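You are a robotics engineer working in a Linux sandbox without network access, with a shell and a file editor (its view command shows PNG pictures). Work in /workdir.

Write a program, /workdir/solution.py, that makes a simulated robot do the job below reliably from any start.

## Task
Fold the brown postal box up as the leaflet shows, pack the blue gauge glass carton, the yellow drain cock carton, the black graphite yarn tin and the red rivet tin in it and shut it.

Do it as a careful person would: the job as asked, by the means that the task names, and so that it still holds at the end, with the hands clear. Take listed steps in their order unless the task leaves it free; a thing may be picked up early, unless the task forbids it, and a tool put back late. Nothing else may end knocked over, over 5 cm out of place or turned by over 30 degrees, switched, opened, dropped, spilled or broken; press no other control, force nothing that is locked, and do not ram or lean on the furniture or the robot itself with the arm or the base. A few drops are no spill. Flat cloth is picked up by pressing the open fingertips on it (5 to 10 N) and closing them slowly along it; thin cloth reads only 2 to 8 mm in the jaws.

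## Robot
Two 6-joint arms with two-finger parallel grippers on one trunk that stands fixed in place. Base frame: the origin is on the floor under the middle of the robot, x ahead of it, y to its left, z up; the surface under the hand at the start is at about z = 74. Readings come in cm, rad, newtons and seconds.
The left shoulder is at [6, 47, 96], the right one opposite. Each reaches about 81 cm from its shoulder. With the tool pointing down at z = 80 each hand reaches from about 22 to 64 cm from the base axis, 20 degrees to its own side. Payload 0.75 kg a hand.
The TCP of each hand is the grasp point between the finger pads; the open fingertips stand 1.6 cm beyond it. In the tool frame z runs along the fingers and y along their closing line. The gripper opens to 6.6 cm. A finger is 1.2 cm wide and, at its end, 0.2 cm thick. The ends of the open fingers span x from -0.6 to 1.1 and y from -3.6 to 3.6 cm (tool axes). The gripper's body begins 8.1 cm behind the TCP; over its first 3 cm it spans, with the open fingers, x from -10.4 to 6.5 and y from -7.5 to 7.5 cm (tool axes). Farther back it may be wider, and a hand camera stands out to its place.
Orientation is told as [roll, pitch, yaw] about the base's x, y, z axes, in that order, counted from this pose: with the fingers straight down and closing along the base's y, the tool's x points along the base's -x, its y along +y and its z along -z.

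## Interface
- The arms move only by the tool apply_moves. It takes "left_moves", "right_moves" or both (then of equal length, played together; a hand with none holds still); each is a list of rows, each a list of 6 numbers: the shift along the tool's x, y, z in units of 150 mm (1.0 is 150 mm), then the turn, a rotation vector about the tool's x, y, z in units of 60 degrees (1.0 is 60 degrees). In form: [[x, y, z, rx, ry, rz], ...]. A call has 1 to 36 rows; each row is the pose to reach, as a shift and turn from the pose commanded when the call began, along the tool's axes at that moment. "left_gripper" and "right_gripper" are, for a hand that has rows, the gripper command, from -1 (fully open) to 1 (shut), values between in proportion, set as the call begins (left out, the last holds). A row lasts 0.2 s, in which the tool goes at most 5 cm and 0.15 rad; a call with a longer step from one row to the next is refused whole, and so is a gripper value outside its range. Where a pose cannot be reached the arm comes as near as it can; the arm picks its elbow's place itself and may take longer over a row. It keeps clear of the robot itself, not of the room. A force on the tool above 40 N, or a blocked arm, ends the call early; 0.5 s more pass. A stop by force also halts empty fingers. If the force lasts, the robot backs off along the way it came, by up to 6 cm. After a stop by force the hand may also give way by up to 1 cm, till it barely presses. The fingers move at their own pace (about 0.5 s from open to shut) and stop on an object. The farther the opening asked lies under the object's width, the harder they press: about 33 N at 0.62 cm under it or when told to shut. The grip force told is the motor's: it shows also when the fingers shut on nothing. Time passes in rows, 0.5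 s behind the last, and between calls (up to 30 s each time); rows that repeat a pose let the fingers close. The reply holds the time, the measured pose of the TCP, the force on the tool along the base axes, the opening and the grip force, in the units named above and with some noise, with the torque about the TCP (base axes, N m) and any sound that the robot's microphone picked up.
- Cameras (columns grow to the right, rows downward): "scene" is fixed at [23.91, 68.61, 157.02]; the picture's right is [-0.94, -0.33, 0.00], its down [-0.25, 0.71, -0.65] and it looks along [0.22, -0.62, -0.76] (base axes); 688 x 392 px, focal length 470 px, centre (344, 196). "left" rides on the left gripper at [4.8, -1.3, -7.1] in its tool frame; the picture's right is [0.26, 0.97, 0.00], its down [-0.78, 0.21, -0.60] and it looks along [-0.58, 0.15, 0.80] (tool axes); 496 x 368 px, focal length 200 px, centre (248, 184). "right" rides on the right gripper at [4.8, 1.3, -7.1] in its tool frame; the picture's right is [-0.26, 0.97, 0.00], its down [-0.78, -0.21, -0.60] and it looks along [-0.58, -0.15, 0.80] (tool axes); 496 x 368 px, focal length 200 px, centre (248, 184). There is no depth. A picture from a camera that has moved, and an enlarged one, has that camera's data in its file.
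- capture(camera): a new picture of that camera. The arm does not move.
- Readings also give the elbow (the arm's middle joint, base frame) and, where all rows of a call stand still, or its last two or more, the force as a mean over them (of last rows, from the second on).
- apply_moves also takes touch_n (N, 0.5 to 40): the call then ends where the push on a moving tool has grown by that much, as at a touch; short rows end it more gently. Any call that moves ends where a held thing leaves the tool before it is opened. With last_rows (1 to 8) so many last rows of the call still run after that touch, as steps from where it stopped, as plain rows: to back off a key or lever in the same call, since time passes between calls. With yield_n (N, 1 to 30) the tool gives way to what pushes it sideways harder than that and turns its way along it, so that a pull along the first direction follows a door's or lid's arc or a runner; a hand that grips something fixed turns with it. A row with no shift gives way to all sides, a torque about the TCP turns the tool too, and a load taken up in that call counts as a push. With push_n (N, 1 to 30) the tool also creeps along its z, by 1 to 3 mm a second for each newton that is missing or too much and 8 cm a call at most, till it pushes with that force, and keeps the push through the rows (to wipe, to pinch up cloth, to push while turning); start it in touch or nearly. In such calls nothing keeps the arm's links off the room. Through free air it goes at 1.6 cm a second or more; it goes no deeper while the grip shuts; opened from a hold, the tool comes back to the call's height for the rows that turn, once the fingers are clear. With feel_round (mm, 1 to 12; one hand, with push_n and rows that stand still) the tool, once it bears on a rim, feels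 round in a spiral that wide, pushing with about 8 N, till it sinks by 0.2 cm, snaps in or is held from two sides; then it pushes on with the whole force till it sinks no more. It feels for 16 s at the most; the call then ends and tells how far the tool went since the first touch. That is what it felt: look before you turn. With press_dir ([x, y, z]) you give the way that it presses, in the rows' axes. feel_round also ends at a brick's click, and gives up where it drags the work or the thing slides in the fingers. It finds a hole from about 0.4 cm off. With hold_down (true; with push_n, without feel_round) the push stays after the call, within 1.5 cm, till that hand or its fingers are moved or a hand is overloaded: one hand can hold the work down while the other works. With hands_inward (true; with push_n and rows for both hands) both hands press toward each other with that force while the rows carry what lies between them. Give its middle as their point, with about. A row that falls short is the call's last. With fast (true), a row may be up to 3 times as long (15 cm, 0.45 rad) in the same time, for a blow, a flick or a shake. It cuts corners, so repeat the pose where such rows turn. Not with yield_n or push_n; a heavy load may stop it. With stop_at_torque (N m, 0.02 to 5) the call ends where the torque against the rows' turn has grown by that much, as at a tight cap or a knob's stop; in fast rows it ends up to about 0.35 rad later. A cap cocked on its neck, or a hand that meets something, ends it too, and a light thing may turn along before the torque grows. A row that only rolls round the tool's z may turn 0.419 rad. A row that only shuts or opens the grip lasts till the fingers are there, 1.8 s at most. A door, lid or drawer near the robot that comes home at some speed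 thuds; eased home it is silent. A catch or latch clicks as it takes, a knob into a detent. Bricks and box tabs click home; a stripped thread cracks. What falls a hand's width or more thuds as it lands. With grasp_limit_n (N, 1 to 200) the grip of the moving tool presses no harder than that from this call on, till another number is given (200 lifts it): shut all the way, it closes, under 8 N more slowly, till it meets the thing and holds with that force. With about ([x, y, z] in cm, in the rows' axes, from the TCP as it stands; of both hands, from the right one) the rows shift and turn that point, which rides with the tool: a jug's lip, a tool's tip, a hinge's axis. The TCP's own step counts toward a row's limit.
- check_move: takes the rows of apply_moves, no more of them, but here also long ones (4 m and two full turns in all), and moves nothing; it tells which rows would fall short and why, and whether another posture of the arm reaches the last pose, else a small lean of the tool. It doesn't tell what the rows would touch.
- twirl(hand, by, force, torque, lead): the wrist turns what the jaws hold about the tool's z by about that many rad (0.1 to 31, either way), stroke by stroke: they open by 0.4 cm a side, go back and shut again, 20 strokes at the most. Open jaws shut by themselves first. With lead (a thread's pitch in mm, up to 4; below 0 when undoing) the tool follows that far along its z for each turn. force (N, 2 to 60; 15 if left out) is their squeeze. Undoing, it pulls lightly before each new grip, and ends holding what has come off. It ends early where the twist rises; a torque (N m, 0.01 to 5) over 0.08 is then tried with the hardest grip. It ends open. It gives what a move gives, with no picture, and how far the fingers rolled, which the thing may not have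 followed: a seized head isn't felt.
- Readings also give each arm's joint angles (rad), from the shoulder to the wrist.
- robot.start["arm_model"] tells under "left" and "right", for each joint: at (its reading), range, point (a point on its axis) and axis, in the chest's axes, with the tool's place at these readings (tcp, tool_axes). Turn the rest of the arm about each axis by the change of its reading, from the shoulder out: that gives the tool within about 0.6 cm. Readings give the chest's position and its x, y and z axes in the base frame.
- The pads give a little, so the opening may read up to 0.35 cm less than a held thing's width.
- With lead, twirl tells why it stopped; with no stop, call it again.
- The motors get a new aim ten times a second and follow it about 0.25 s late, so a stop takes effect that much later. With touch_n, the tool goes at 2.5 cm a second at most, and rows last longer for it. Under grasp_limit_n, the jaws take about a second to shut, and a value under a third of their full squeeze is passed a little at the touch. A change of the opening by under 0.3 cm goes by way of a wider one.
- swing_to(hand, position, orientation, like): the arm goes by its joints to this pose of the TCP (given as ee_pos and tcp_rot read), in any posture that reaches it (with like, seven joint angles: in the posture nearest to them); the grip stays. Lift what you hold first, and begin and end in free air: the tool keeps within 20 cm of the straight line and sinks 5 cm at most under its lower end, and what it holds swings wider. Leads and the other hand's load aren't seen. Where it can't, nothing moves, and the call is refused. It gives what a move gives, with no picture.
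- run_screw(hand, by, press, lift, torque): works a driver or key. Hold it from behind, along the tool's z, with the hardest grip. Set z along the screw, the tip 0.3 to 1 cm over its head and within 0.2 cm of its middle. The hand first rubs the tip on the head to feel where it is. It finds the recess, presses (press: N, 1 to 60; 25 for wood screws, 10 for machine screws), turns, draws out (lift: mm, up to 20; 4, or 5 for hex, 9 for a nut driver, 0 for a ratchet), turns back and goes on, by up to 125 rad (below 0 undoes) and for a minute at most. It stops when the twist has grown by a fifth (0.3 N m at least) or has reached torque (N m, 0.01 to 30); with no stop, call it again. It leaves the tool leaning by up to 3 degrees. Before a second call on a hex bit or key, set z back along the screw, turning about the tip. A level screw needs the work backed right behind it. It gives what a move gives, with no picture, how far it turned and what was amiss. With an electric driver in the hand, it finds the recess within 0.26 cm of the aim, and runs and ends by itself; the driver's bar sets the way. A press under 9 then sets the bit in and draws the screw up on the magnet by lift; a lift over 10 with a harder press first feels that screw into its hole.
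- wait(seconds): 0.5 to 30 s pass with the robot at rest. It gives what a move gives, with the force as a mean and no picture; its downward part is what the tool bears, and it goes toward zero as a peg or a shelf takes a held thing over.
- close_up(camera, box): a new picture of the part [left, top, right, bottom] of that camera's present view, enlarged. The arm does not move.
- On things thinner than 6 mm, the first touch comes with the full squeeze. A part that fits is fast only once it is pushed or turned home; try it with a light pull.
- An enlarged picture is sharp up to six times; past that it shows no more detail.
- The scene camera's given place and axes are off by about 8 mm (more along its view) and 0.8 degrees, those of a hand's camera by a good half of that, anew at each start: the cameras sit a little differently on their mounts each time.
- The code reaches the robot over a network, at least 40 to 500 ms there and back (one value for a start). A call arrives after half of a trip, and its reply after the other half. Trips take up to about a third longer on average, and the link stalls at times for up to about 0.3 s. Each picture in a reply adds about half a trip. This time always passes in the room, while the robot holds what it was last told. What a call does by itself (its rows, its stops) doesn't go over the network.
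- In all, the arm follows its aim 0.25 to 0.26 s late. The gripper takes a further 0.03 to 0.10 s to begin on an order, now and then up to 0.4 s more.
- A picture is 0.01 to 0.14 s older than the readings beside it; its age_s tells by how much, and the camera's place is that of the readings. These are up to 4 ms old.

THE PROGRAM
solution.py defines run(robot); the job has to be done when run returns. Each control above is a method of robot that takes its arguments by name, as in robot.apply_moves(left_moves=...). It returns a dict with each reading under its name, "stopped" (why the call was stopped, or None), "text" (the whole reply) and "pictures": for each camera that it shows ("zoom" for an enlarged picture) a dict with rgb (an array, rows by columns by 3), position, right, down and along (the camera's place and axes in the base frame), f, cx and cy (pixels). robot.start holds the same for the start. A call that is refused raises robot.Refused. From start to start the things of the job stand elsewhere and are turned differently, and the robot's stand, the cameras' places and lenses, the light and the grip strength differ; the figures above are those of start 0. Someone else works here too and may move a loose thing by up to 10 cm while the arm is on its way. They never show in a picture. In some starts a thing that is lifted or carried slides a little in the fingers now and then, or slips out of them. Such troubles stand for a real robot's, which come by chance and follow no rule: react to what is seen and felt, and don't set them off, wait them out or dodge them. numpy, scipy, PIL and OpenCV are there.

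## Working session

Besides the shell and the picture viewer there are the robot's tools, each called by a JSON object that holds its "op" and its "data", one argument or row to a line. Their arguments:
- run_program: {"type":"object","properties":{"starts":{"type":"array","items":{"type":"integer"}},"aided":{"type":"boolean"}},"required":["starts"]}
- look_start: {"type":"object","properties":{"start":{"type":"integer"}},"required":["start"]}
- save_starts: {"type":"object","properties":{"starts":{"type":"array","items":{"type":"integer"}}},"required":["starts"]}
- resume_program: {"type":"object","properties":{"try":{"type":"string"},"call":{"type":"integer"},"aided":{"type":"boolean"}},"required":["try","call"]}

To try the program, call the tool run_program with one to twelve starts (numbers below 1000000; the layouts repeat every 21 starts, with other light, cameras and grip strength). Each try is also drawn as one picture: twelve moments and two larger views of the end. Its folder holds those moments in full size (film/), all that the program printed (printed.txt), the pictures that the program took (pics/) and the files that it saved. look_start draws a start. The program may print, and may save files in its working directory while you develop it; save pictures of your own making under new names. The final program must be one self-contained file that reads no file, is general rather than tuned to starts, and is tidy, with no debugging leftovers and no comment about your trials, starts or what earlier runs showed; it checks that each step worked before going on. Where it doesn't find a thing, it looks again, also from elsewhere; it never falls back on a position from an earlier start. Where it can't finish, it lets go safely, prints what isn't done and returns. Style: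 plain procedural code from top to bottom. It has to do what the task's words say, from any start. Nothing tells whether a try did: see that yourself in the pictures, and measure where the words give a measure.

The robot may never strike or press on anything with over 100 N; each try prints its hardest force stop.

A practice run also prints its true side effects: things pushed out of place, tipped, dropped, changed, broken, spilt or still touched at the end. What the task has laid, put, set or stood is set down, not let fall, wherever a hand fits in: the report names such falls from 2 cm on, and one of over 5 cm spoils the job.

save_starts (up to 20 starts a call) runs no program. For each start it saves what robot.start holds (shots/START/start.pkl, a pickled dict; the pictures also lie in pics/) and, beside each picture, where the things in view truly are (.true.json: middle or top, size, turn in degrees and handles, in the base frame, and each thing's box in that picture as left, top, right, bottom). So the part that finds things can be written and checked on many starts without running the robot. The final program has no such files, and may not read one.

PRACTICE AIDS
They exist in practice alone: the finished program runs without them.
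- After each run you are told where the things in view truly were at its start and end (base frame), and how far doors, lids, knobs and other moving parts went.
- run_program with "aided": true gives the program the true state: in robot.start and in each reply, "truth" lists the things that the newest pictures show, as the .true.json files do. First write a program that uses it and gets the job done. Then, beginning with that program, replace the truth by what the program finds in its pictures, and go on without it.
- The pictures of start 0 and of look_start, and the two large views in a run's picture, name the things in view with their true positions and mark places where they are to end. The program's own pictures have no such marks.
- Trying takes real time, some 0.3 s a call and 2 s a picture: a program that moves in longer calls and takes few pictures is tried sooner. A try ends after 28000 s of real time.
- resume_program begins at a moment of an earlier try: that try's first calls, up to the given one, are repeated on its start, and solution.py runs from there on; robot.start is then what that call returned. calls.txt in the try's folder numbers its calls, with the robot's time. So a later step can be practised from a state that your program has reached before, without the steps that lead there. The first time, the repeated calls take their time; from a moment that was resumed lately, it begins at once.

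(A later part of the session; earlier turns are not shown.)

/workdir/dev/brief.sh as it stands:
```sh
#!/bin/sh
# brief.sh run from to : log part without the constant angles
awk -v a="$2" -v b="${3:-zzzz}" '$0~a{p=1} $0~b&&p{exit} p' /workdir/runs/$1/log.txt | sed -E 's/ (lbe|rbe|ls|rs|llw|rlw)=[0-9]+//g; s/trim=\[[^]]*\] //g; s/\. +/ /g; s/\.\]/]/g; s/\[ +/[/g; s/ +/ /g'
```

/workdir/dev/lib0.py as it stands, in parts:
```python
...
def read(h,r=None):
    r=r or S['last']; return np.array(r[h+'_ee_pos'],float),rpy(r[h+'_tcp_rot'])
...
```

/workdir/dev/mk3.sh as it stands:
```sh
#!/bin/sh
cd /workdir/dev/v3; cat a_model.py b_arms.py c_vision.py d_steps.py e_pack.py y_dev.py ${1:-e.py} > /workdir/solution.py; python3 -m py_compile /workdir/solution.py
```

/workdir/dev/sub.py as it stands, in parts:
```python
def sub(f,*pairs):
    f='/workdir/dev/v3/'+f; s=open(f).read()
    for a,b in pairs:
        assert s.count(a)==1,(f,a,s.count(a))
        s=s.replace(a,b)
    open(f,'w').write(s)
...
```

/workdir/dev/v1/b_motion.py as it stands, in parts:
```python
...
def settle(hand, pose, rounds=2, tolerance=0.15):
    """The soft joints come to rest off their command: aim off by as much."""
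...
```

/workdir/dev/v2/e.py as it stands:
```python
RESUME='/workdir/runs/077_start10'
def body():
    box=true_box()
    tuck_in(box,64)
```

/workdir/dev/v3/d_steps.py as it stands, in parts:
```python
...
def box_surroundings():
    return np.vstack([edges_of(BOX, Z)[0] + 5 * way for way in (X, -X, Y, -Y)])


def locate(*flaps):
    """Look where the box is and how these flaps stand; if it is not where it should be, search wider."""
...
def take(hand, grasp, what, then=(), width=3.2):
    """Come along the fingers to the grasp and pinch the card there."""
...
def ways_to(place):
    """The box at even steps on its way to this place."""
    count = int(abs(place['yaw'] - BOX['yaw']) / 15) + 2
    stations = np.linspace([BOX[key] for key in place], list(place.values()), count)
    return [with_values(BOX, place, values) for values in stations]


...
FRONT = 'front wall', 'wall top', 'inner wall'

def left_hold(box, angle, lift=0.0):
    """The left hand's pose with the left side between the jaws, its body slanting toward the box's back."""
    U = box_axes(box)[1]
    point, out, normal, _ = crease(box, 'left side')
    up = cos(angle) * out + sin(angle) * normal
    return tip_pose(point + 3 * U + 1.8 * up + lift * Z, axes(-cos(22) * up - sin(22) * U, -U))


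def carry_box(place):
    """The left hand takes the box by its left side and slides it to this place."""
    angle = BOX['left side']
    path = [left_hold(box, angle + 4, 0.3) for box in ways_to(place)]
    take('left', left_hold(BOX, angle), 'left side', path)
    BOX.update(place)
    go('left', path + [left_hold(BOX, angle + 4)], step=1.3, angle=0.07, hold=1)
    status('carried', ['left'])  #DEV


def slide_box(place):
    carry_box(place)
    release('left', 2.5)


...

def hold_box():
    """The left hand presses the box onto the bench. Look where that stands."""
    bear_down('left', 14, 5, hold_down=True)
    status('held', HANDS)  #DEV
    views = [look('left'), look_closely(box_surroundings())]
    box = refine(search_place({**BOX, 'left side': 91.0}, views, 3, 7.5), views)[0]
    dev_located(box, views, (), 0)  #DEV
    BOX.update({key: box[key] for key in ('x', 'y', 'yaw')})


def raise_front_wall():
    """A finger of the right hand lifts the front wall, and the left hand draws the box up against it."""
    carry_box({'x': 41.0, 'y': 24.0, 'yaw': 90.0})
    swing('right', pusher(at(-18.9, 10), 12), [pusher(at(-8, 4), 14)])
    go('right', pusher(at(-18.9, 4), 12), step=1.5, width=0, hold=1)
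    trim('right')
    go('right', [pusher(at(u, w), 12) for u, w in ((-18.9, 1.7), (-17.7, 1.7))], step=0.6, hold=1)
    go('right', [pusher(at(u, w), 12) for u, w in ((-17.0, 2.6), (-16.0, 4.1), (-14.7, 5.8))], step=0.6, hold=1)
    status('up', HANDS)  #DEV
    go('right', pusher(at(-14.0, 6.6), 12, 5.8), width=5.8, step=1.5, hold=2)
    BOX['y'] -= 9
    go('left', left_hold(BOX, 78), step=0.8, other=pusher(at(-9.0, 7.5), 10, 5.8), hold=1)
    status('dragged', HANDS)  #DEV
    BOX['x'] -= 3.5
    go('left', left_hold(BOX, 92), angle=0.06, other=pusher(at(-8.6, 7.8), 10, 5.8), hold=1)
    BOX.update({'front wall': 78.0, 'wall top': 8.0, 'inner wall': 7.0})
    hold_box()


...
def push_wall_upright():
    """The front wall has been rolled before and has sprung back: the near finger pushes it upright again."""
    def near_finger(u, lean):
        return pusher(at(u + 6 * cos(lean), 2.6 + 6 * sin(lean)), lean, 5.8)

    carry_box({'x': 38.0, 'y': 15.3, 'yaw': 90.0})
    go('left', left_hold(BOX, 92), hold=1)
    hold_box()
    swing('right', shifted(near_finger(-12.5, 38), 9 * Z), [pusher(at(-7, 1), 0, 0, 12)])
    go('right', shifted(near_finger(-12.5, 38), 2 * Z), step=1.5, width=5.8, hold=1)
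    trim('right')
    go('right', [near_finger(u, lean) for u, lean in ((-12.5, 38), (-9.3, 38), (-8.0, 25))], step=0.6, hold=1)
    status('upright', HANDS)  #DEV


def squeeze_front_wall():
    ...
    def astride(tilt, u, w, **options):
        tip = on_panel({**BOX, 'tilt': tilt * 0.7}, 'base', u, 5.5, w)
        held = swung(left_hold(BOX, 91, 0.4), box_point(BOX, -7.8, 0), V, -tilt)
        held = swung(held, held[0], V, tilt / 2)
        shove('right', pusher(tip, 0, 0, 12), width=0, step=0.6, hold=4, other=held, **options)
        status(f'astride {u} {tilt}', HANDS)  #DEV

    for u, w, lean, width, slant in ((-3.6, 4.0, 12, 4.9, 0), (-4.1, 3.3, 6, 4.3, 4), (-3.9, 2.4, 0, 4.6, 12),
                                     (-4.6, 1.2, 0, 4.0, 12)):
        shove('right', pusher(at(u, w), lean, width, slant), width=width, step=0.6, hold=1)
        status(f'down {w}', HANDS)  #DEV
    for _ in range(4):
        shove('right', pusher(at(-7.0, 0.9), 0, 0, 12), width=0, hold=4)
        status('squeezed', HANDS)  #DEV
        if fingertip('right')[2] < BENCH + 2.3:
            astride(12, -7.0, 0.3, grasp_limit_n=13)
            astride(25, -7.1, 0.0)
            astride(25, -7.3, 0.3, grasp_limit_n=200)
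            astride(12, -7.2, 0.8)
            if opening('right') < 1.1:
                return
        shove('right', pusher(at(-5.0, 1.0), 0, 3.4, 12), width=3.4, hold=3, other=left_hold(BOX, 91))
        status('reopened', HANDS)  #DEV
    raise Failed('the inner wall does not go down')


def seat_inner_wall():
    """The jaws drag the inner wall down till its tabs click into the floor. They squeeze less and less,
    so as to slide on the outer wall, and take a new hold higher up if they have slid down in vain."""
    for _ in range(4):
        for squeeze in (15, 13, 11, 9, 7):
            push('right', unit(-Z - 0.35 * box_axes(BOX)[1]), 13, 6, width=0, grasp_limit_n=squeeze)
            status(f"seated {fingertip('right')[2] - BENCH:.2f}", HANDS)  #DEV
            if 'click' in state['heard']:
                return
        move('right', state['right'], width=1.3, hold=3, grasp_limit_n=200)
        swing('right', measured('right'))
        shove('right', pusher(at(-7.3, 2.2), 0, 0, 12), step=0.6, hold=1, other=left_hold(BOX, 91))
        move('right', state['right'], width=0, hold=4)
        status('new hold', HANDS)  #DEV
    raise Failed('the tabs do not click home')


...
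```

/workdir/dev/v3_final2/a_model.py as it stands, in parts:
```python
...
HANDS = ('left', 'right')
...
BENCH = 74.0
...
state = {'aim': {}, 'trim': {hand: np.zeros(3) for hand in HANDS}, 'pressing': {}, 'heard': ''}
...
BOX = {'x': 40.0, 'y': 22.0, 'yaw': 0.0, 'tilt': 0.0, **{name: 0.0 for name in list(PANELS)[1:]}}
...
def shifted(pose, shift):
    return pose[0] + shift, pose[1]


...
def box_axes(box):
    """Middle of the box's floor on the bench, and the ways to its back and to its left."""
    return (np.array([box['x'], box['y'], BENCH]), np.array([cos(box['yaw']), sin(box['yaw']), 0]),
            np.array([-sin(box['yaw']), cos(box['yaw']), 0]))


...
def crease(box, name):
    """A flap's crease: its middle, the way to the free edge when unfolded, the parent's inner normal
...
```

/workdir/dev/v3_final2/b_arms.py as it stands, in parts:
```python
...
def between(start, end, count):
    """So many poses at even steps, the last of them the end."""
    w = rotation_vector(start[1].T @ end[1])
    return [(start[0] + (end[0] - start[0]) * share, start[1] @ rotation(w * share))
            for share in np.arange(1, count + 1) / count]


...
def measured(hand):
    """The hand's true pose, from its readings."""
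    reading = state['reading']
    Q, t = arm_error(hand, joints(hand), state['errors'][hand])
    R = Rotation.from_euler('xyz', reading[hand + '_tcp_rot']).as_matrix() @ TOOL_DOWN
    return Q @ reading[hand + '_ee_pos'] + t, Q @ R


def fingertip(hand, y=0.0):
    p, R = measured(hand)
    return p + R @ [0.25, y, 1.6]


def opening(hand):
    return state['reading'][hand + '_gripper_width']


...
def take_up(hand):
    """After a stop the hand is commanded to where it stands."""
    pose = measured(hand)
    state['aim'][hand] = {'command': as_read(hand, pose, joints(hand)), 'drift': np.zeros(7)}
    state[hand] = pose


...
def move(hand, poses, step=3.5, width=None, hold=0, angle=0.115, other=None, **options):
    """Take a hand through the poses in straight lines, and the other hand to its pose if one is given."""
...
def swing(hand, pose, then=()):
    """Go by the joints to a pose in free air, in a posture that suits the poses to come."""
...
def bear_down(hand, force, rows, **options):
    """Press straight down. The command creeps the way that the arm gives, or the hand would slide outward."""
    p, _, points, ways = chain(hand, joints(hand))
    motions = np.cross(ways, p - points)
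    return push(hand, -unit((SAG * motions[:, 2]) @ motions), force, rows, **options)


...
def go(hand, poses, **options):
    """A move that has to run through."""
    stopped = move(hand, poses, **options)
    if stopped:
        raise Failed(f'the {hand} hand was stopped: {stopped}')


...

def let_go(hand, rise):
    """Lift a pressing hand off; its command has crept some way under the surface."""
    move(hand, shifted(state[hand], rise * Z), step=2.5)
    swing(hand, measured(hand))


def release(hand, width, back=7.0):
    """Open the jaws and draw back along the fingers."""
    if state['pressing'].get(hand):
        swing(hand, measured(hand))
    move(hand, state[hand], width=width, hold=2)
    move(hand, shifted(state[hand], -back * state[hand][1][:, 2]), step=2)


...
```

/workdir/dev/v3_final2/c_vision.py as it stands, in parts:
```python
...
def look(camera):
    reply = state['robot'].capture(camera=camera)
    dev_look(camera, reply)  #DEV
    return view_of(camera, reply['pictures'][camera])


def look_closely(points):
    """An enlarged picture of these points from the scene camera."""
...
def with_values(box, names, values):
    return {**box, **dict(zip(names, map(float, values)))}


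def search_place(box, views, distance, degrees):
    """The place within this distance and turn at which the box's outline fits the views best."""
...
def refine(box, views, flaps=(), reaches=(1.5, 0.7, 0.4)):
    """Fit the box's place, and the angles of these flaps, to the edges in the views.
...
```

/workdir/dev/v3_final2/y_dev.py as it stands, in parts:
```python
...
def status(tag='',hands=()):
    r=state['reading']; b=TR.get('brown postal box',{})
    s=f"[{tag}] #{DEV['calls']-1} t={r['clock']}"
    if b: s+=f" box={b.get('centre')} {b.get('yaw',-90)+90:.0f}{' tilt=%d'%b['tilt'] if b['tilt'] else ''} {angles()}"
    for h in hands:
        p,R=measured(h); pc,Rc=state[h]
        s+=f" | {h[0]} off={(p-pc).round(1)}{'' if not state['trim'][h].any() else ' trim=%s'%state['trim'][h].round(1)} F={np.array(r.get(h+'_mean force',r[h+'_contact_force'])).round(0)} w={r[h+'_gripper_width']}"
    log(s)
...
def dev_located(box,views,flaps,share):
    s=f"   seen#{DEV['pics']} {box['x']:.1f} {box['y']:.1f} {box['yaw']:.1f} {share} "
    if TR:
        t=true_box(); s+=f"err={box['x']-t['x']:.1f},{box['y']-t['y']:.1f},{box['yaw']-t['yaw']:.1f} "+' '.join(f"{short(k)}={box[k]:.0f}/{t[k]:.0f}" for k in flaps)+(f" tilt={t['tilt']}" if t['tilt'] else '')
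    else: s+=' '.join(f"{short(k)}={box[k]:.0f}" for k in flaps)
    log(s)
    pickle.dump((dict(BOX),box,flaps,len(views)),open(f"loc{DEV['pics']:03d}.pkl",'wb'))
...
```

```bash
cd /workdir; sh dev/brief.sh 114_start52 . | cut -c1-190
```

```text
resumed 468.1 468.1
 seen#49 37.2 15.0 91.2 285/1 err=-0.3,0.2,0.4 fw=90/90/88/88
--- fold the front wall t=492.6
 !! short left [-0.45 0.93 2.11] 1deg goal [26.32 18.63 77.27] #276
 text ["left hand out of reach, approached as far as the arm can: row 6 (row 6: the arm would meet the robot's body; short by 0.4 cm and 0.0 rad)"]
FAILED the left hand was stopped: out of reach
 seen#51 37.2 15.0 91.2 279/1 err=-0.3,0.2,0.4 fw=90/90/88/88
--- fold the front wall t=506.2
 text ["left hand out of reach, approached as far as the arm can: row 8 (row 8: the arm would meet the robot's body; short by 1.1 cm and 0.0 rad)"]
FAILED the left hand was stopped: out of reach
 seen#53 37.2 15.0 91.2 280/1 err=-0.3,0.2,0.4 fw=90/90/88/88
--- fold the front wall t=520.2
[carried] #298 t=528.9 box=[38.2, 15.0, 74.2] 89 fw=52 wt=48 iw=60 | l off=[0 -0 -0] F=[-5 4 4] w=0.19
[held] #300 t=532.0 box=[38.3, 15.0, 74.1] 90 fw=52 wt=48 iw=60 | l off=[0.1 -0.1 -0.2] F=[-1 4 18] w=0.19 | r off=[-0.1 -0.1 -0 ] F=[2 2 -0] w=2.98
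 seen#55 38.0 13.7 90.2 0 err=-0.3,-1.3,0.5 
[upright] #305 t=539.7 box=[38.3, 15.0, 74.1] 90 lfe=89 rfe=112 fw=73 wt=48 iw=59 | l off=[0.1 -0.1 -0.2] F=[-0 3 20] w=0.19 | r off=[0.3 0.1 0.3] F=[-9 -13 4] w=5.76
[down 4.0] #306 t=541.2 box=[38.3, 15.0, 74.1] 90 lfe=88 rfe=101 fw=65 wt=55 iw=66 | l off=[0.1 -0.1 -0.2] F=[-1 5 22] w=0.19 | r off=[0.3 0.4 0.7] F=[-6 -11 4] w=4.94
[down 3.3] #307 t=542.2 box=[38.3, 14.9, 74.1] 90 lfe=88 rfe=101 fw=68 wt=44 iw=77 | l off=[0.1 -0.1 -0.2] F=[-2 5 23] w=0.19 | r off=[0.3 0.7 1.2] F=[-6 -14 9] w=4.5
 !! short right [0.36 0.89 1.96] 2deg goal [32.47 7.16 77.79] #308
[down 2.4] #308 t=544.0 box=[38.3, 14.9, 74.1] 90 lfe=89 rfe=101 fw=71 wt=42 iw=80 | l off=[0.1 -0.1 -0.2] F=[-1 4 23] w=0.19 | r off=[0.4 0.9 2 ] F=[-4 -9 14] w=4.7
 !! short right [0.38 1.3 3.08] 3deg goal [32.47 6.79 76.66] #309
[down 1.2] #309 t=545.8 box=[38.3, 14.9, 74.1] 90 lfe=89 rfe=101 fw=73 wt=33 iw=89 | l off=[0.1 -0.1 -0.2] F=[-2 5 25] w=0.19 | r off=[0.4 1.3 3.1] F=[-4 -10 20] w=4.39
 !! short right [0.39 1.66 3.27] 4deg goal [32.47 6.41 76.5 ] #310
[squeezed] #310 t=547.4 box=[38.4, 14.9, 74.1] 90 lfe=89 rfe=101 fw=78 wt=10 iw=111 | l off=[0.1 -0.1 -0.2] F=[-2 5 24] w=0.19 | r off=[0.4 1.7 3.3] F=[-0 1 21] w=3.63
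 !! STOP right #311 stopped in row 3 (left hand): the force on the tool passed its limit at 41 N (the readings are from 
 !! STOP left #311 stopped in row 3 (left hand): the force on the tool passed its limit at 41 N (the readings are from 
[reopened] #311 t=548.5 box=[38.4, 14.9, 74.1] 90 lfe=89 rfe=102 fw=77 wt=21 iw=101 | l off=[0 0 0] F=[-10 22 34] w=0.19 | r off=[0 0 0] F=[-1 -1 22] w=3.76
 !! short right [0.37 1.65 3.36] 5deg goal [32.47 6.41 76.5 ] #312
[squeezed] #312 t=550.4 box=[38.4, 15.0, 74.1] 90 lfe=89 rfe=101 fw=80 wt=9 iw=112 | l off=[-0 0 0] F=[-2 0 -2] w=0.19 | r off=[0.4 1.7 3.4] F=[7 18 13] w=3.2
 !! short right [0.74 0.95 3.07] 3deg goal [32.47 6.69 76.48] #313
[reopened] #313 t=552.3 box=[38.5, 14.4, 74.4] 91 tilt=2 lfe=89 rfe=101 fw=82 wt=26 iw=96 | l off=[0.2 0.5 0 ] F=[-7 10 0] w=0.19 | r off=[0.7 1 3.1] F=[-2 -4 14] w=3.74
 !! short right [0.74 1.2 3.05] 4deg goal [32.47 6.41 76.5 ] #314
[squeezed] #314 t=554.0 box=[38.5, 14.3, 74.4] 92 tilt=2 lfe=89 rfe=101 fw=86 wt=6 iw=117 | l off=[0.2 0.5 0 ] F=[-6 8 -1] w=0.19 | r off=[0.7 1.2 3 ] F=[-4 -10 13] w=3.09
 !! short right [0.34 0.56 1.65] 2deg goal [32.47 6.69 76.48] #315
[reopened] #315 t=555.5 box=[38.4, 13.5, 74.5] 90 tilt=2 lfe=89 rfe=89 fw=86 wt=47 iw=95 | l off=[0.2 -0 0.2] F=[-3 2 -0] w=0.19 | r off=[0.3 0.6 1.7] F=[1 3 5] w=3.39
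 !! short right [0.95 0.12 1.35] 1deg goal [32.47 6.41 76.5 ] #316
[squeezed] #316 t=557.1 box=[38.8, 14.0, 74.5] 91 tilt=3 lfe=90 rfe=90 fw=90 wt=70 iw=110 bw=-2 | l off=[0.5 0.1 0.2] F=[-1 3 -0] w=0.19 | r off=[0.9 0.1 1.3] F=[-6 -18 5] w=0.83
 !! short right [0.89 0.27 1.68] 1deg goal [32.47 6.34 76.17] #317
[astride -7.0 12] #317 t=559.6 box=[38.7, 14.3, 75.9] 92 tilt=13 lfe=90 rfe=90 fw=90 wt=70 iw=110 bw=-2 | l off=[0.4 1 -0.4] F=[2 4 -17] w=0.25 | r off=[0.9 0.3 1.7] F=[-7 -18 9] w=1.05
 !! short right [1.27 0.2 2 ] 2deg goal [32.47 6.26 75.96] #318
 text ['left hand out of reach, approached as far as the arm can: row 3 (row 3: the arm would meet the other arm; short by 0.4 cm and 0.017 rad)']
 !! short left [0.61 2.29 -1.83] 3deg goal [27.93 14.84 82.3 ] #318
[astride -7.1 25] #318 t=561.4 box=[38.9, 14.3, 76.4] 93 tilt=16 lfe=90 rfe=90 fw=90 wt=70 iw=110 bw=-2 | l off=[0 0 0] F=[2 6 -17] w=0.25 | r off=[0 0 0] F=[-6 -20 9] w=1.19
 !! short right [1.29 0.5 1.79] 2deg goal [32.48 5.98 76.19] #319
 text ['left hand out of reach, approached as far as the arm can: row 1 (row 1: the arm would meet the other arm; short by 1.6 cm and 0.017 rad)', 'right hand out of reach, approached as far
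 !! short left [0.65 2.32 -1.76] 3deg goal [27.93 14.84 82.3 ] #319
[astride -7.3 25] #319 t=562.8 box=[38.9, 14.4, 76.5] 93 tilt=16 lfe=90 rfe=90 fw=90 wt=70 iw=110 bw=-2 | l off=[0 0 0] F=[1 8 -16] w=0.2 | r off=[0 0 0] F=[-6 -18 8] w=1.18
 !! short right [1.43 -0.01 1.4 ] 1deg goal [32.48 6.09 76.64] #320
[astride -7.2 12] #320 t=565.0 box=[38.9, 14.1, 76.2] 94 tilt=14 lfe=90 rfe=90 fw=90 wt=68 iw=112 bw=-2 | l off=[0.6 0.3 0 ] F=[12 -0 -22] w=0.21 | r off=[1.4 -0 1.4] F=[3 -4 14] w=1.08
[seated 2.39] #321 t=567.1 box=[38.8, 14.1, 76.2] 94 tilt=14 lfe=90 rfe=90 fw=90 wt=68 iw=112 bw=-2 | l off=[0.5 0.3 0.1] F=[11 1 -22] w=0.21 | r off=[1.4 -0 1.4] F=[5 2 16] w=1.16
[seated 2.39] #322 t=569.1 box=[38.8, 14.1, 76.2] 94 tilt=14 lfe=90 rfe=90 fw=90 wt=68 iw=112 bw=-2 | l off=[0.5 0.3 0.1] F=[10 1 -21] w=0.21 | r off=[1.4 -0 1.4] F=[-2 -13 16] w=1.16
[seated 2.39] #323 t=571.2 box=[38.8, 14.1, 76.2] 94 tilt=14 lfe=90 rfe=90 fw=90 wt=68 iw=111 bw=-2 | l off=[0.5 0.3 0.1] F=[9 2 -21] w=0.21 | r off=[1.4 0 1.4] F=[-1 -12 16] w=1.16
[seated 2.22] #324 t=573.2 box=[38.7, 14.0, 76.2] 94 tilt=14 lfe=90 rfe=90 fw=90 wt=69 iw=111 bw=-2 | l off=[0.4 0.2 0.2] F=[8 2 -20] w=0.21 | r off=[1.3 -0 1.2] F=[0 -8 15] w=1.22
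[seated 1.02] #325 t=575.8 box=[38.3, 13.5, 76.3] 93 tilt=14 lfe=90 rfe=90 fw=90 wt=70 iw=110 bw=-2 | l off=[0.1 -0.1 0.3] F=[6 2 -19] w=0.22 | r off=[0.9 -0.2 -0 ] F=[4 0 13] w=1.35
FAILED it found no way there; nothing moved
end 578.0 real=104
```

```bash
cd /workdir; python3 - <<'EOF'
exec(open('/workdir/dev/sub.py').read())
sub('b_arms.py',('''def let_go(hand, rise):
    """Lift a pressing hand off; its command has crept some way under the surface."""
    move(hand, shifted(state[hand], rise * Z), step=2.5)
    swing(hand, measured(hand))
''','''def settle(hand):
    """A hand's command creeps on by an unknown way while it presses: set it to where the hand stands."""
    try:
        swing(hand, measured(hand))
    except state['robot'].Refused:
        take_up(hand)


def let_go(hand, rise):
    """Lift a pressing hand off."""
    move(hand, shifted(state[hand], rise * Z), step=2.5)
    settle(hand)
'''),("""    if state['pressing'].get(hand):
        swing(hand, measured(hand))
""","""    if state['pressing'].get(hand):
        settle(hand)
"""))
sub('d_steps.py',("        swing('right', measured('right'))\n","        settle('right')\n"),
("""        if fingertip('right')[2] < BENCH + 2.3:
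            astride(12, -7.0, 0.3, grasp_limit_n=13)
            astride(25, -7.1, 0.0)
            astride(25, -7.3, 0.3, grasp_limit_n=200)
            astride(12, -7.2, 0.8)
            if opening('right') < 1.1:
                return
""","""        if fingertip('right')[2] < BENCH + 2.3 and opening('right') > 1.1:
            astride(12, -7.0, 0.3, grasp_limit_n=13)
            astride(25, -7.1, 0.0)
            astride(25, -7.3, 0.3, grasp_limit_n=200)
            astride(12, -7.2, 0.8)
        if 0.6 < opening('right') <= 1.1:
            return
"""),
('''def left_hold(box, angle, lift=0.0):
    """The left hand's pose with the left side between the jaws, its body slanting toward the box's back."""
    U = box_axes(box)[1]
    point, out, normal, _ = crease(box, 'left side')
''','''def left_hold(box, angle, lift=0.0, side='left side'):
    """The left hand's pose with a side between the jaws, its body slanting toward the box's back."""
    U = box_axes(box)[1]
    point, out, normal, _ = crease(box, side)
'''),
('''def carry_box(place):
    """The left hand takes the box by its left side and slides it to this place."""
    angle = BOX['left side']
    path = [left_hold(box, angle + 4, 0.3) for box in ways_to(place)]
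    take('left', left_hold(BOX, angle), 'left side', path)
    BOX.update(place)
    go('left', path + [left_hold(BOX, angle + 4)], step=1.3, angle=0.07, hold=1)
    status('carried', ['left'])  #DEV


def slide_box(place):
    carry_box(place)
    release('left', 2.5)
''','''def carry_box(place, side='left side'):
    """The left hand takes the box by a side and slides it to this place."""
    angle = BOX[side]
    path = [left_hold(box, angle + 4, 0.3, side) for box in ways_to(place)]
    take('left', left_hold(BOX, angle, 0, side), side, path)
    BOX.update(place)
    go('left', path + [left_hold(BOX, angle + 4, 0, side)], step=1.3, angle=0.07, hold=1)
    status('carried', ['left'])  #DEV


def slide_box(place):
    """Slide the box to this place: by its right side, if the left one is too close to the robot's trunk."""
    carry_box(place, 'right side' if BOX['yaw'] > 60 and BOX['x'] < 38.5 else 'left side')
    release('left', 2.5)
'''),
("""    carry_box({'x': 38.0, 'y': 15.3, 'yaw': 90.0})
    go('left', left_hold(BOX, 92), hold=1)
    hold_box()
""","""    slide_box({'x': 41.0, 'y': 19.0, 'yaw': 90.0})
    locate('front wall', 'left side', 'right side')
    carry_box({'x': 38.0, 'y': 15.3, 'yaw': 90.0})
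    go('left', left_hold(BOX, 92), hold=1)
    bear_down('left', 14, 5, hold_down=True)
"""),
("""    BOX.update({'front wall': 78.0, 'wall top': 8.0, 'inner wall': 7.0})
    hold_box()
""","""    bear_down('left', 14, 5, hold_down=True)
    status('held', HANDS)  #DEV
    views = [look('left'), look_closely(box_surroundings())]
    box = refine(search_place(with_values(BOX, (*FRONT, 'left side'), (78, 8, 7, 91)), views, 3, 7.5), views)[0]
    dev_located(box, views, (), 0)  #DEV
    BOX.update({key: box[key] for key in ('x', 'y', 'yaw')})
"""))
between('d_steps.py','def hold_box():','def raise_front_wall():','')
EOF
sed -i 's/^    release(.right., 3.0)$/    release("right", 3.0); park("right"); move("left",shifted(state["left"],0.5*Z),hold=2)/' dev/v3/e.py
sh dev/mk3.sh
```

```text
(no output)
```

{"op": "resume_program", "data": {
  "try": "110_start52",
  "call": 254,
  "aided": true
}}

```text
start 52: the program ran to its end; ended at 558 s after 59 calls; force stops 0; side effects: none; picture: runs/115_start52/film.png
truly, at the start (base frame, cm): brown postal box middle [42.6, 28.2, 74.1], turned -63.0 degrees; blue gauge glass carton middle [43.2, -1.3, 76.0], turned -82.0 degrees; brown postal box inside top [42.8, 28.2, 74.3], turned -63.0 degrees; yellow drain cock carton middle [31.6, -2.5, 76.0], turned -82.0 degrees; black graphite yarn tin middle [44.5, -10.4, 75.9], turned -82.0 degrees; red rivet tin middle [32.9, -11.6, 75.9], turned -82.0 degrees; order board middle [37.6, -5.9, 74.5], turned -82.0 degrees; brown postal box front wall middle [33.6, 23.6, 74.1], turned to -0.0 degrees (shut 90.0, open 0.0); brown postal box wall top middle [31.2, 22.3, 74.1], turned to -0.0 degrees (shut 90.0, open 0.0); brown postal box right front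 ear middle [39.2, 12.3, 74.1], turned to -0.0 degrees (shut 90.0, open 0.0); brown postal box inner wall middle [28.8, 21.1, 74.1], turned to -0.0 degrees (shut 90.0, open 0.0); brown postal box right side middle [48.3, 17.0, 74.1], turned to 0.0 degrees (shut 90.0, open 0.0); brown postal box left front ear middle [27.8, 34.7, 74.1], turned to -0.0 degrees (shut 90.0, open 0.0); brown postal box left side middle [36.9, 39.4, 74.1], turned to 0.0 degrees (shut 90.0, open 0.0); brown postal box back wall middle [51.6, 32.7, 74.1], turned to -0.0 degrees (shut 90.0, open 0.0); brown postal box right back ear middle [57.2, 21.5, 74.1], turned to 0.0 degrees (shut 90.0, open 0.0)
truly, at the end (base frame, cm): brown postal box middle [37.5, 14.9, 74.1], turned -2.0 degrees; blue gauge glass carton middle [43.2, -1.3, 76.0], turned -82.0 degrees; brown postal box inside top [37.5, 15.0, 74.3], turned -2.0 degrees; yellow drain cock carton middle [31.6, -2.5, 76.0], turned -82.0 degrees; black graphite yarn tin middle [44.5, -10.4, 75.9], turned -82.0 degrees; red rivet tin middle [32.9, -11.6, 75.9], turned -82.0 degrees; brown postal box left side middle [27.3, 15.2, 76.6], turned to 89.5 degrees (shut 90.0, open 0.0); brown postal box left back ear middle [30.3, 22.4, 76.6], turned to 91.2 degrees (shut 90.0, open 0.0); brown postal box wall top middle [37.2, 7.5, 79.0], turned to 80.4 degrees (shut 90.0, open 0.0); brown postal box inner wall middle [37.2, 7.9, 76.7], turned to 98.7 degrees (shut 90.0, open 0.0); brown postal box front wall middle [37.2, 7.2, 76.6], turned to 89.5 degrees (shut 90.0, open 0.0); order board middle [37.6, -5.9, 74.5], turned -82.0 degrees; brown postal box back wall middle [37.8, 24.9, 74.2], turned to 0.1 degrees (shut 90.0, open 0.0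); brown postal box right back ear middle [45.2, 21.9, 76.6], turned to 89.6 degrees (shut 90.0, open 0.0); brown postal box left lid wing middle [26.7, 35.2, 74.2], turned to 1.4 degrees (shut 90.0, open 0.0); brown postal box right side middle [47.7, 14.5, 76.6], turned to 88.9 degrees (shut 90.0, open 0.0)
truly, parts that move: brown postal box front wall turns from 90 (shut) to 0 (open) degrees: -0 at the start, -0 to 90.6 on the way, 89.5 at the end; brown postal box wall top turns from 90 (shut) to 0 (open) degrees: -0 at the start, -0 to 80.8 on the way, 80.4 at the end; brown postal box right front ear turns from 90 (shut) to 0 (open) degrees: -0 at the start, -0 to -0 on the way, -0 at the end; brown postal box inner wall turns from 90 (shut) to 0 (open) degrees: -0 at the start, -0 to 111.8 on the way, 98.7 at the end; brown postal box right side turns from 90 (shut) to 0 (open) degrees: 0 at the start, 0 to 91.8 on the way, 88.9 at the end; brown postal box left front ear turns from 90 (shut) to 0 (open) degrees: -0 at the start, -0 to -0 on the way, -0 at the end; brown postal box left side turns from 90 (shut) to 0 (open) degrees: 0 at the start, 0 to 91 on the way, 89.5 at the end; brown postal box back wall turns from 90 (shut) to 0 (open) degrees: -0 at the start, -1.9 to 2.2 on the way, 0.1 at the end
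```

```bash
cd /workdir; sh dev/brief.sh 115_start52 . | cut -c1-190
```

```text
resumed 468.1 468.1
 seen#49 37.2 15.4 91.5 268/1 err=-0.3,0.3,0.5 fw=90/90/88/88
--- fold the front wall t=489.5
[carried] #276 t=498.1 box=[41.2, 18.7, 74.2] 90 fw=90 wt=70 iw=107 | l off=[-0 0.1 -0.2] F=[-12 4 4] w=0.15
 seen#51 40.9 19.0 90.7 292/2 err=-0.3,0.3,0.7 fw=90/90/88/92
[carried] #286 t=513.1 box=[37.9, 15.1, 75.3] 90 tilt=6 fw=90 wt=70 iw=107 | l off=[-0.1 -0 0 ] F=[-4 5 4] w=0.18
[upright] #291 t=523.4 box=[38.2, 15.0, 74.1] 90 fw=90 wt=70 iw=105 | l off=[-0 -0.1 -0.2] F=[-2 4 23] w=0.18 | r off=[0.2 -0 -0 ] F=[-8 -15 3] w=5.78
[down 4.0] #292 t=524.7 box=[38.2, 15.0, 74.1] 90 fw=90 wt=70 iw=105 | l off=[-0 -0.1 -0.2] F=[-2 5 23] w=0.18 | r off=[0.3 -0 0 ] F=[-10 -18 2] w=4.88
[down 3.3] #293 t=525.7 box=[38.2, 15.0, 74.1] 90 fw=90 wt=70 iw=105 | l off=[-0 -0.1 -0.2] F=[-3 5 22] w=0.18 | r off=[0.1 0.2 0.1] F=[-8 -18 3] w=4.27
[down 2.4] #294 t=527.0 box=[38.2, 15.0, 74.1] 90 fw=90 wt=70 iw=105 | l off=[-0 -0.1 -0.2] F=[-2 3 22] w=0.18 | r off=[0.1 0.1 0 ] F=[-6 -14 3] w=4.58
[down 1.2] #295 t=528.3 box=[38.2, 15.0, 74.1] 90 fw=87 wt=68 iw=82 | l off=[-0 -0.1 -0.2] F=[-2 4 22] w=0.18 | r off=[0.1 0.1 0.1] F=[-8 -19 3] w=3.99
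[squeezed] #296 t=529.9 box=[38.3, 15.2, 74.1] 91 fw=90 wt=70 iw=106 | l off=[0 -0.1 -0.2] F=[-1 4 23] w=0.18 | r off=[0.3 0.1 0 ] F=[0 -1 2] w=1.15
 !! short left [-0.83 0.99 -1.58] 1deg goal [27.9 18.1 80.08] #297
[astride -7.0 12] #297 t=532.6 box=[37.5, 15.8, 75.1] 92 tilt=7 fw=90 wt=70 iw=108 | l off=[-0.8 1 -1.6] F=[2 -1 -12] w=0.21 | r off=[-0.4 0.5 0.4] F=[-5 -10 7] w=1.03
 !! short left [-0.66 1.9 -2.07] 2deg goal [27.9 16.46 82.3 ] #298
[astride -7.1 25] #298 t=535.0 box=[37.6, 15.6, 76.3] 92 tilt=16 fw=91 wt=69 iw=109 | l off=[-0.7 1.9 -2.1] F=[1 5 -15] w=0.21 | r off=[-0.2 0.4 0.5] F=[-1 -0 8] w=1.23
 !! short left [-0.61 1.83 -2.02] 2deg goal [27.9 16.46 82.3 ] #299
[astride -7.3 25] #299 t=536.7 box=[37.6, 15.5, 76.3] 92 tilt=15 fw=90 wt=69 iw=111 | l off=[-0.6 1.8 -2 ] F=[1 5 -15] w=0.18 | r off=[-0.2 0.5 0.4] F=[-3 -7 6] w=1.01
[astride -7.2 12] #300 t=539.2 box=[37.6, 15.3, 75.3] 91 tilt=7 fw=90 wt=68 iw=112 | l off=[-0.6 0.7 -1.1] F=[3 -3 1] w=0.18 | r off=[-0.4 0.3 0.1] F=[-5 -9 1] w=0.85
[seated 0.68] #301 t=541.3 box=[37.7, 15.5, 75.4] 91 tilt=9 fw=90 wt=73 iw=107 | l off=[-0.5 0.9 -1.2] F=[3 -1 1] w=0.18 | r off=[-0.3 0.5 -0.3] F=[1 7 10] w=0.86
[seated 0.56] #302 t=543.3 box=[37.7, 15.6, 75.4] 91 tilt=9 fw=90 wt=80 iw=101 | l off=[-0.5 0.9 -1.2] F=[3 -0 1] w=0.18 | r off=[-0.3 0.6 -0.5] F=[1 9 15] w=0.87
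 !! short right [-0.22 -1.1 -3.04] 0deg goal [32.41 7.59 86.61] #304
 seen#53 37.2 15.1 88.4 265/2 err=-0.3,0.2,0.5 fw=90/90/90/89
end 557.7 real=97
```

```bash
cd /workdir; sed -i 's/^    release("right", 3.0); park("right");.*$/    move("right",shifted(state["right"],1.0*Z),hold=2); release("right", 5.0); status("sprung")/' dev/v3/e.py; sh dev/mk3.sh
```

```text
(no output)
```

{"op": "resume_program", "data": {
  "try": "110_start52",
  "call": 254,
  "aided": true
}}

```text
start 52: the program crashed; ended at 932 s after 275 calls; force stops 0; side effects: none; picture: runs/116_start52/film.png
truly, at the start (base frame, cm): brown postal box middle [42.6, 28.2, 74.1], turned -63.0 degrees; blue gauge glass carton middle [43.2, -1.3, 76.0], turned -82.0 degrees; brown postal box inside top [42.8, 28.2, 74.3], turned -63.0 degrees; yellow drain cock carton middle [31.6, -2.5, 76.0], turned -82.0 degrees; black graphite yarn tin middle [44.5, -10.4, 75.9], turned -82.0 degrees; red rivet tin middle [32.9, -11.6, 75.9], turned -82.0 degrees; order board middle [37.6, -5.9, 74.5], turned -82.0 degrees; brown postal box front wall middle [33.6, 23.6, 74.1], turned to -0.0 degrees (shut 90.0, open 0.0); brown postal box wall top middle [31.2, 22.3, 74.1], turned to -0.0 degrees (shut 90.0, open 0.0); brown postal box right front ear middle [39.2, 12.3, 74.1], turned to -0.0 degrees (shut 90.0, open 0.0); brown postal box inner wall middle [28.8, 21.1, 74.1], turned to -0.0 degrees (shut 90.0, open 0.0); brown postal box right side middle [48.3, 17.0, 74.1], turned to 0.0 degrees (shut 90.0, open 0.0); brown postal box left front ear middle [27.8, 34.7, 74.1], turned to -0.0 degrees (shut 90.0, open 0.0); brown postal box left side middle [36.9, 39.4, 74.1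], turned to 0.0 degrees (shut 90.0, open 0.0); brown postal box back wall middle [51.6, 32.7, 74.1], turned to -0.0 degrees (shut 90.0, open 0.0); brown postal box right back ear middle [57.2, 21.5, 74.1], turned to 0.0 degrees (shut 90.0, open 0.0)
truly, at the end (base frame, cm): brown postal box middle [38.4, 16.9, 74.1], turned -3.0 degrees; blue gauge glass carton middle [43.2, -1.3, 76.0], turned -82.0 degrees; brown postal box inside top [38.4, 17.1, 74.3], turned -3.0 degrees; yellow drain cock carton middle [31.6, -2.5, 76.0], turned -82.0 degrees; black graphite yarn tin middle [44.5, -10.4, 75.9], turned -82.0 degrees; red rivet tin middle [32.9, -11.6, 75.9], turned -82.0 degrees; brown postal box left side middle [27.6, 17.4, 76.5], turned to 75.4 degrees (shut 90.0, open 0.0); brown postal box left back ear middle [30.5, 25.4, 77.1], turned to 73.9 degrees (shut 90.0, open 0.0); brown postal box left front ear middle [30.0, 9.4, 77.2], turned to 79.0 degrees (shut 90.0, open 0.0); brown postal box inner wall middle [37.9, 5.9, 80.7], turned to 45.6 degrees (shut 90.0, open 0.0); brown postal box wall top middle [37.9, 6.0, 78.2], turned to -4.9 degrees (shut 90.0, open 0.0); order board middle [37.6, -5.9, 74.5], turned -82.0 degrees; brown postal box front wall middle [37.9, 7.8, 76.0], turned to 51.2 degrees (shut 90.0, open 0.0); brown postal box back wall middle [38.8, 27.0, 74.2], turned to 0.0 degrees (shut 90.0, open 0.0); brown postal box right back ear middle [47.0, 23.9, 77.2], turned to 88.9 degrees (shut 90.0, open 0.0); brown postal box right front ear middle [46.1, 9.0, 77.3], turned to 83.7 degrees (shut 90.0, open 0.0)
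truly, parts that move: brown postal box front wall turns from 90 (shut) to 0 (open) degrees: -0 at the start, -0 to 90 on the way, 51.2 at the end; brown postal box wall top turns from 90 (shut) to 0 (open) degrees: -0 at the start, -37.9 to 70.7 on the way, -4.9 at the end; brown postal box right front ear turns from 90 (shut) to 0 (open) degrees: -0 at the start, -0 to 89.6 on the way, 83.7 at the end; brown postal box inner wall turns from 90 (shut) to 0 (open) degrees: -0 at the start, -0 to 109.4 on the way, 45.6 at the end; brown postal box right side turns from 90 (shut) to 0 (open) degrees: 0 at the start, 0 to 91.9 on the way, 72.7 at the end; brown postal box left front ear turns from 90 (shut) to 0 (open) degrees: -0 at the start, -0 to 89.6 on the way, 79 at the end; brown postal box left side turns from 90 (shut) to 0 (open) degrees: 0 at the start, 0 to 92 on the way, 75.4 at the end; brown postal box back wall turns from 90 (shut) to 0 (open) degrees: -0 at the start, -2 to 1.5 on the way, 0 at the end
Trying again to fold the front wall: the inner wall does not go down
Trying again to fold the front wall: the inner wall does not go down
Trying again to fold the front wall: the tabs do not click home
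Trying again to fold the front wall: the tabs do not click home
Traceback (most recent call last):
  File "solution.py", line 1799, in run
    body(robot)
    ~~~~^^^^^^^
  File "solution.py", line 1834, in body
    work('fold the front wall', fold_front_wall, lambda: BOX['front wall'] > 80, 'front wall', *sides)
    ~~~~^^^^^^^^^^^^^^^^^^^^^^^^^^^^^^^^^^^^^^^^^^^^^^^^^^^^^^^^^^^^^^^^^^^^^^^^^^^^^^^^^^^^^^^^^^^^^^
  File "solution.py", line 917, in work
    raise Failed(f'could not {what}')
<run_path>.Failed: could not fold the front wall
```

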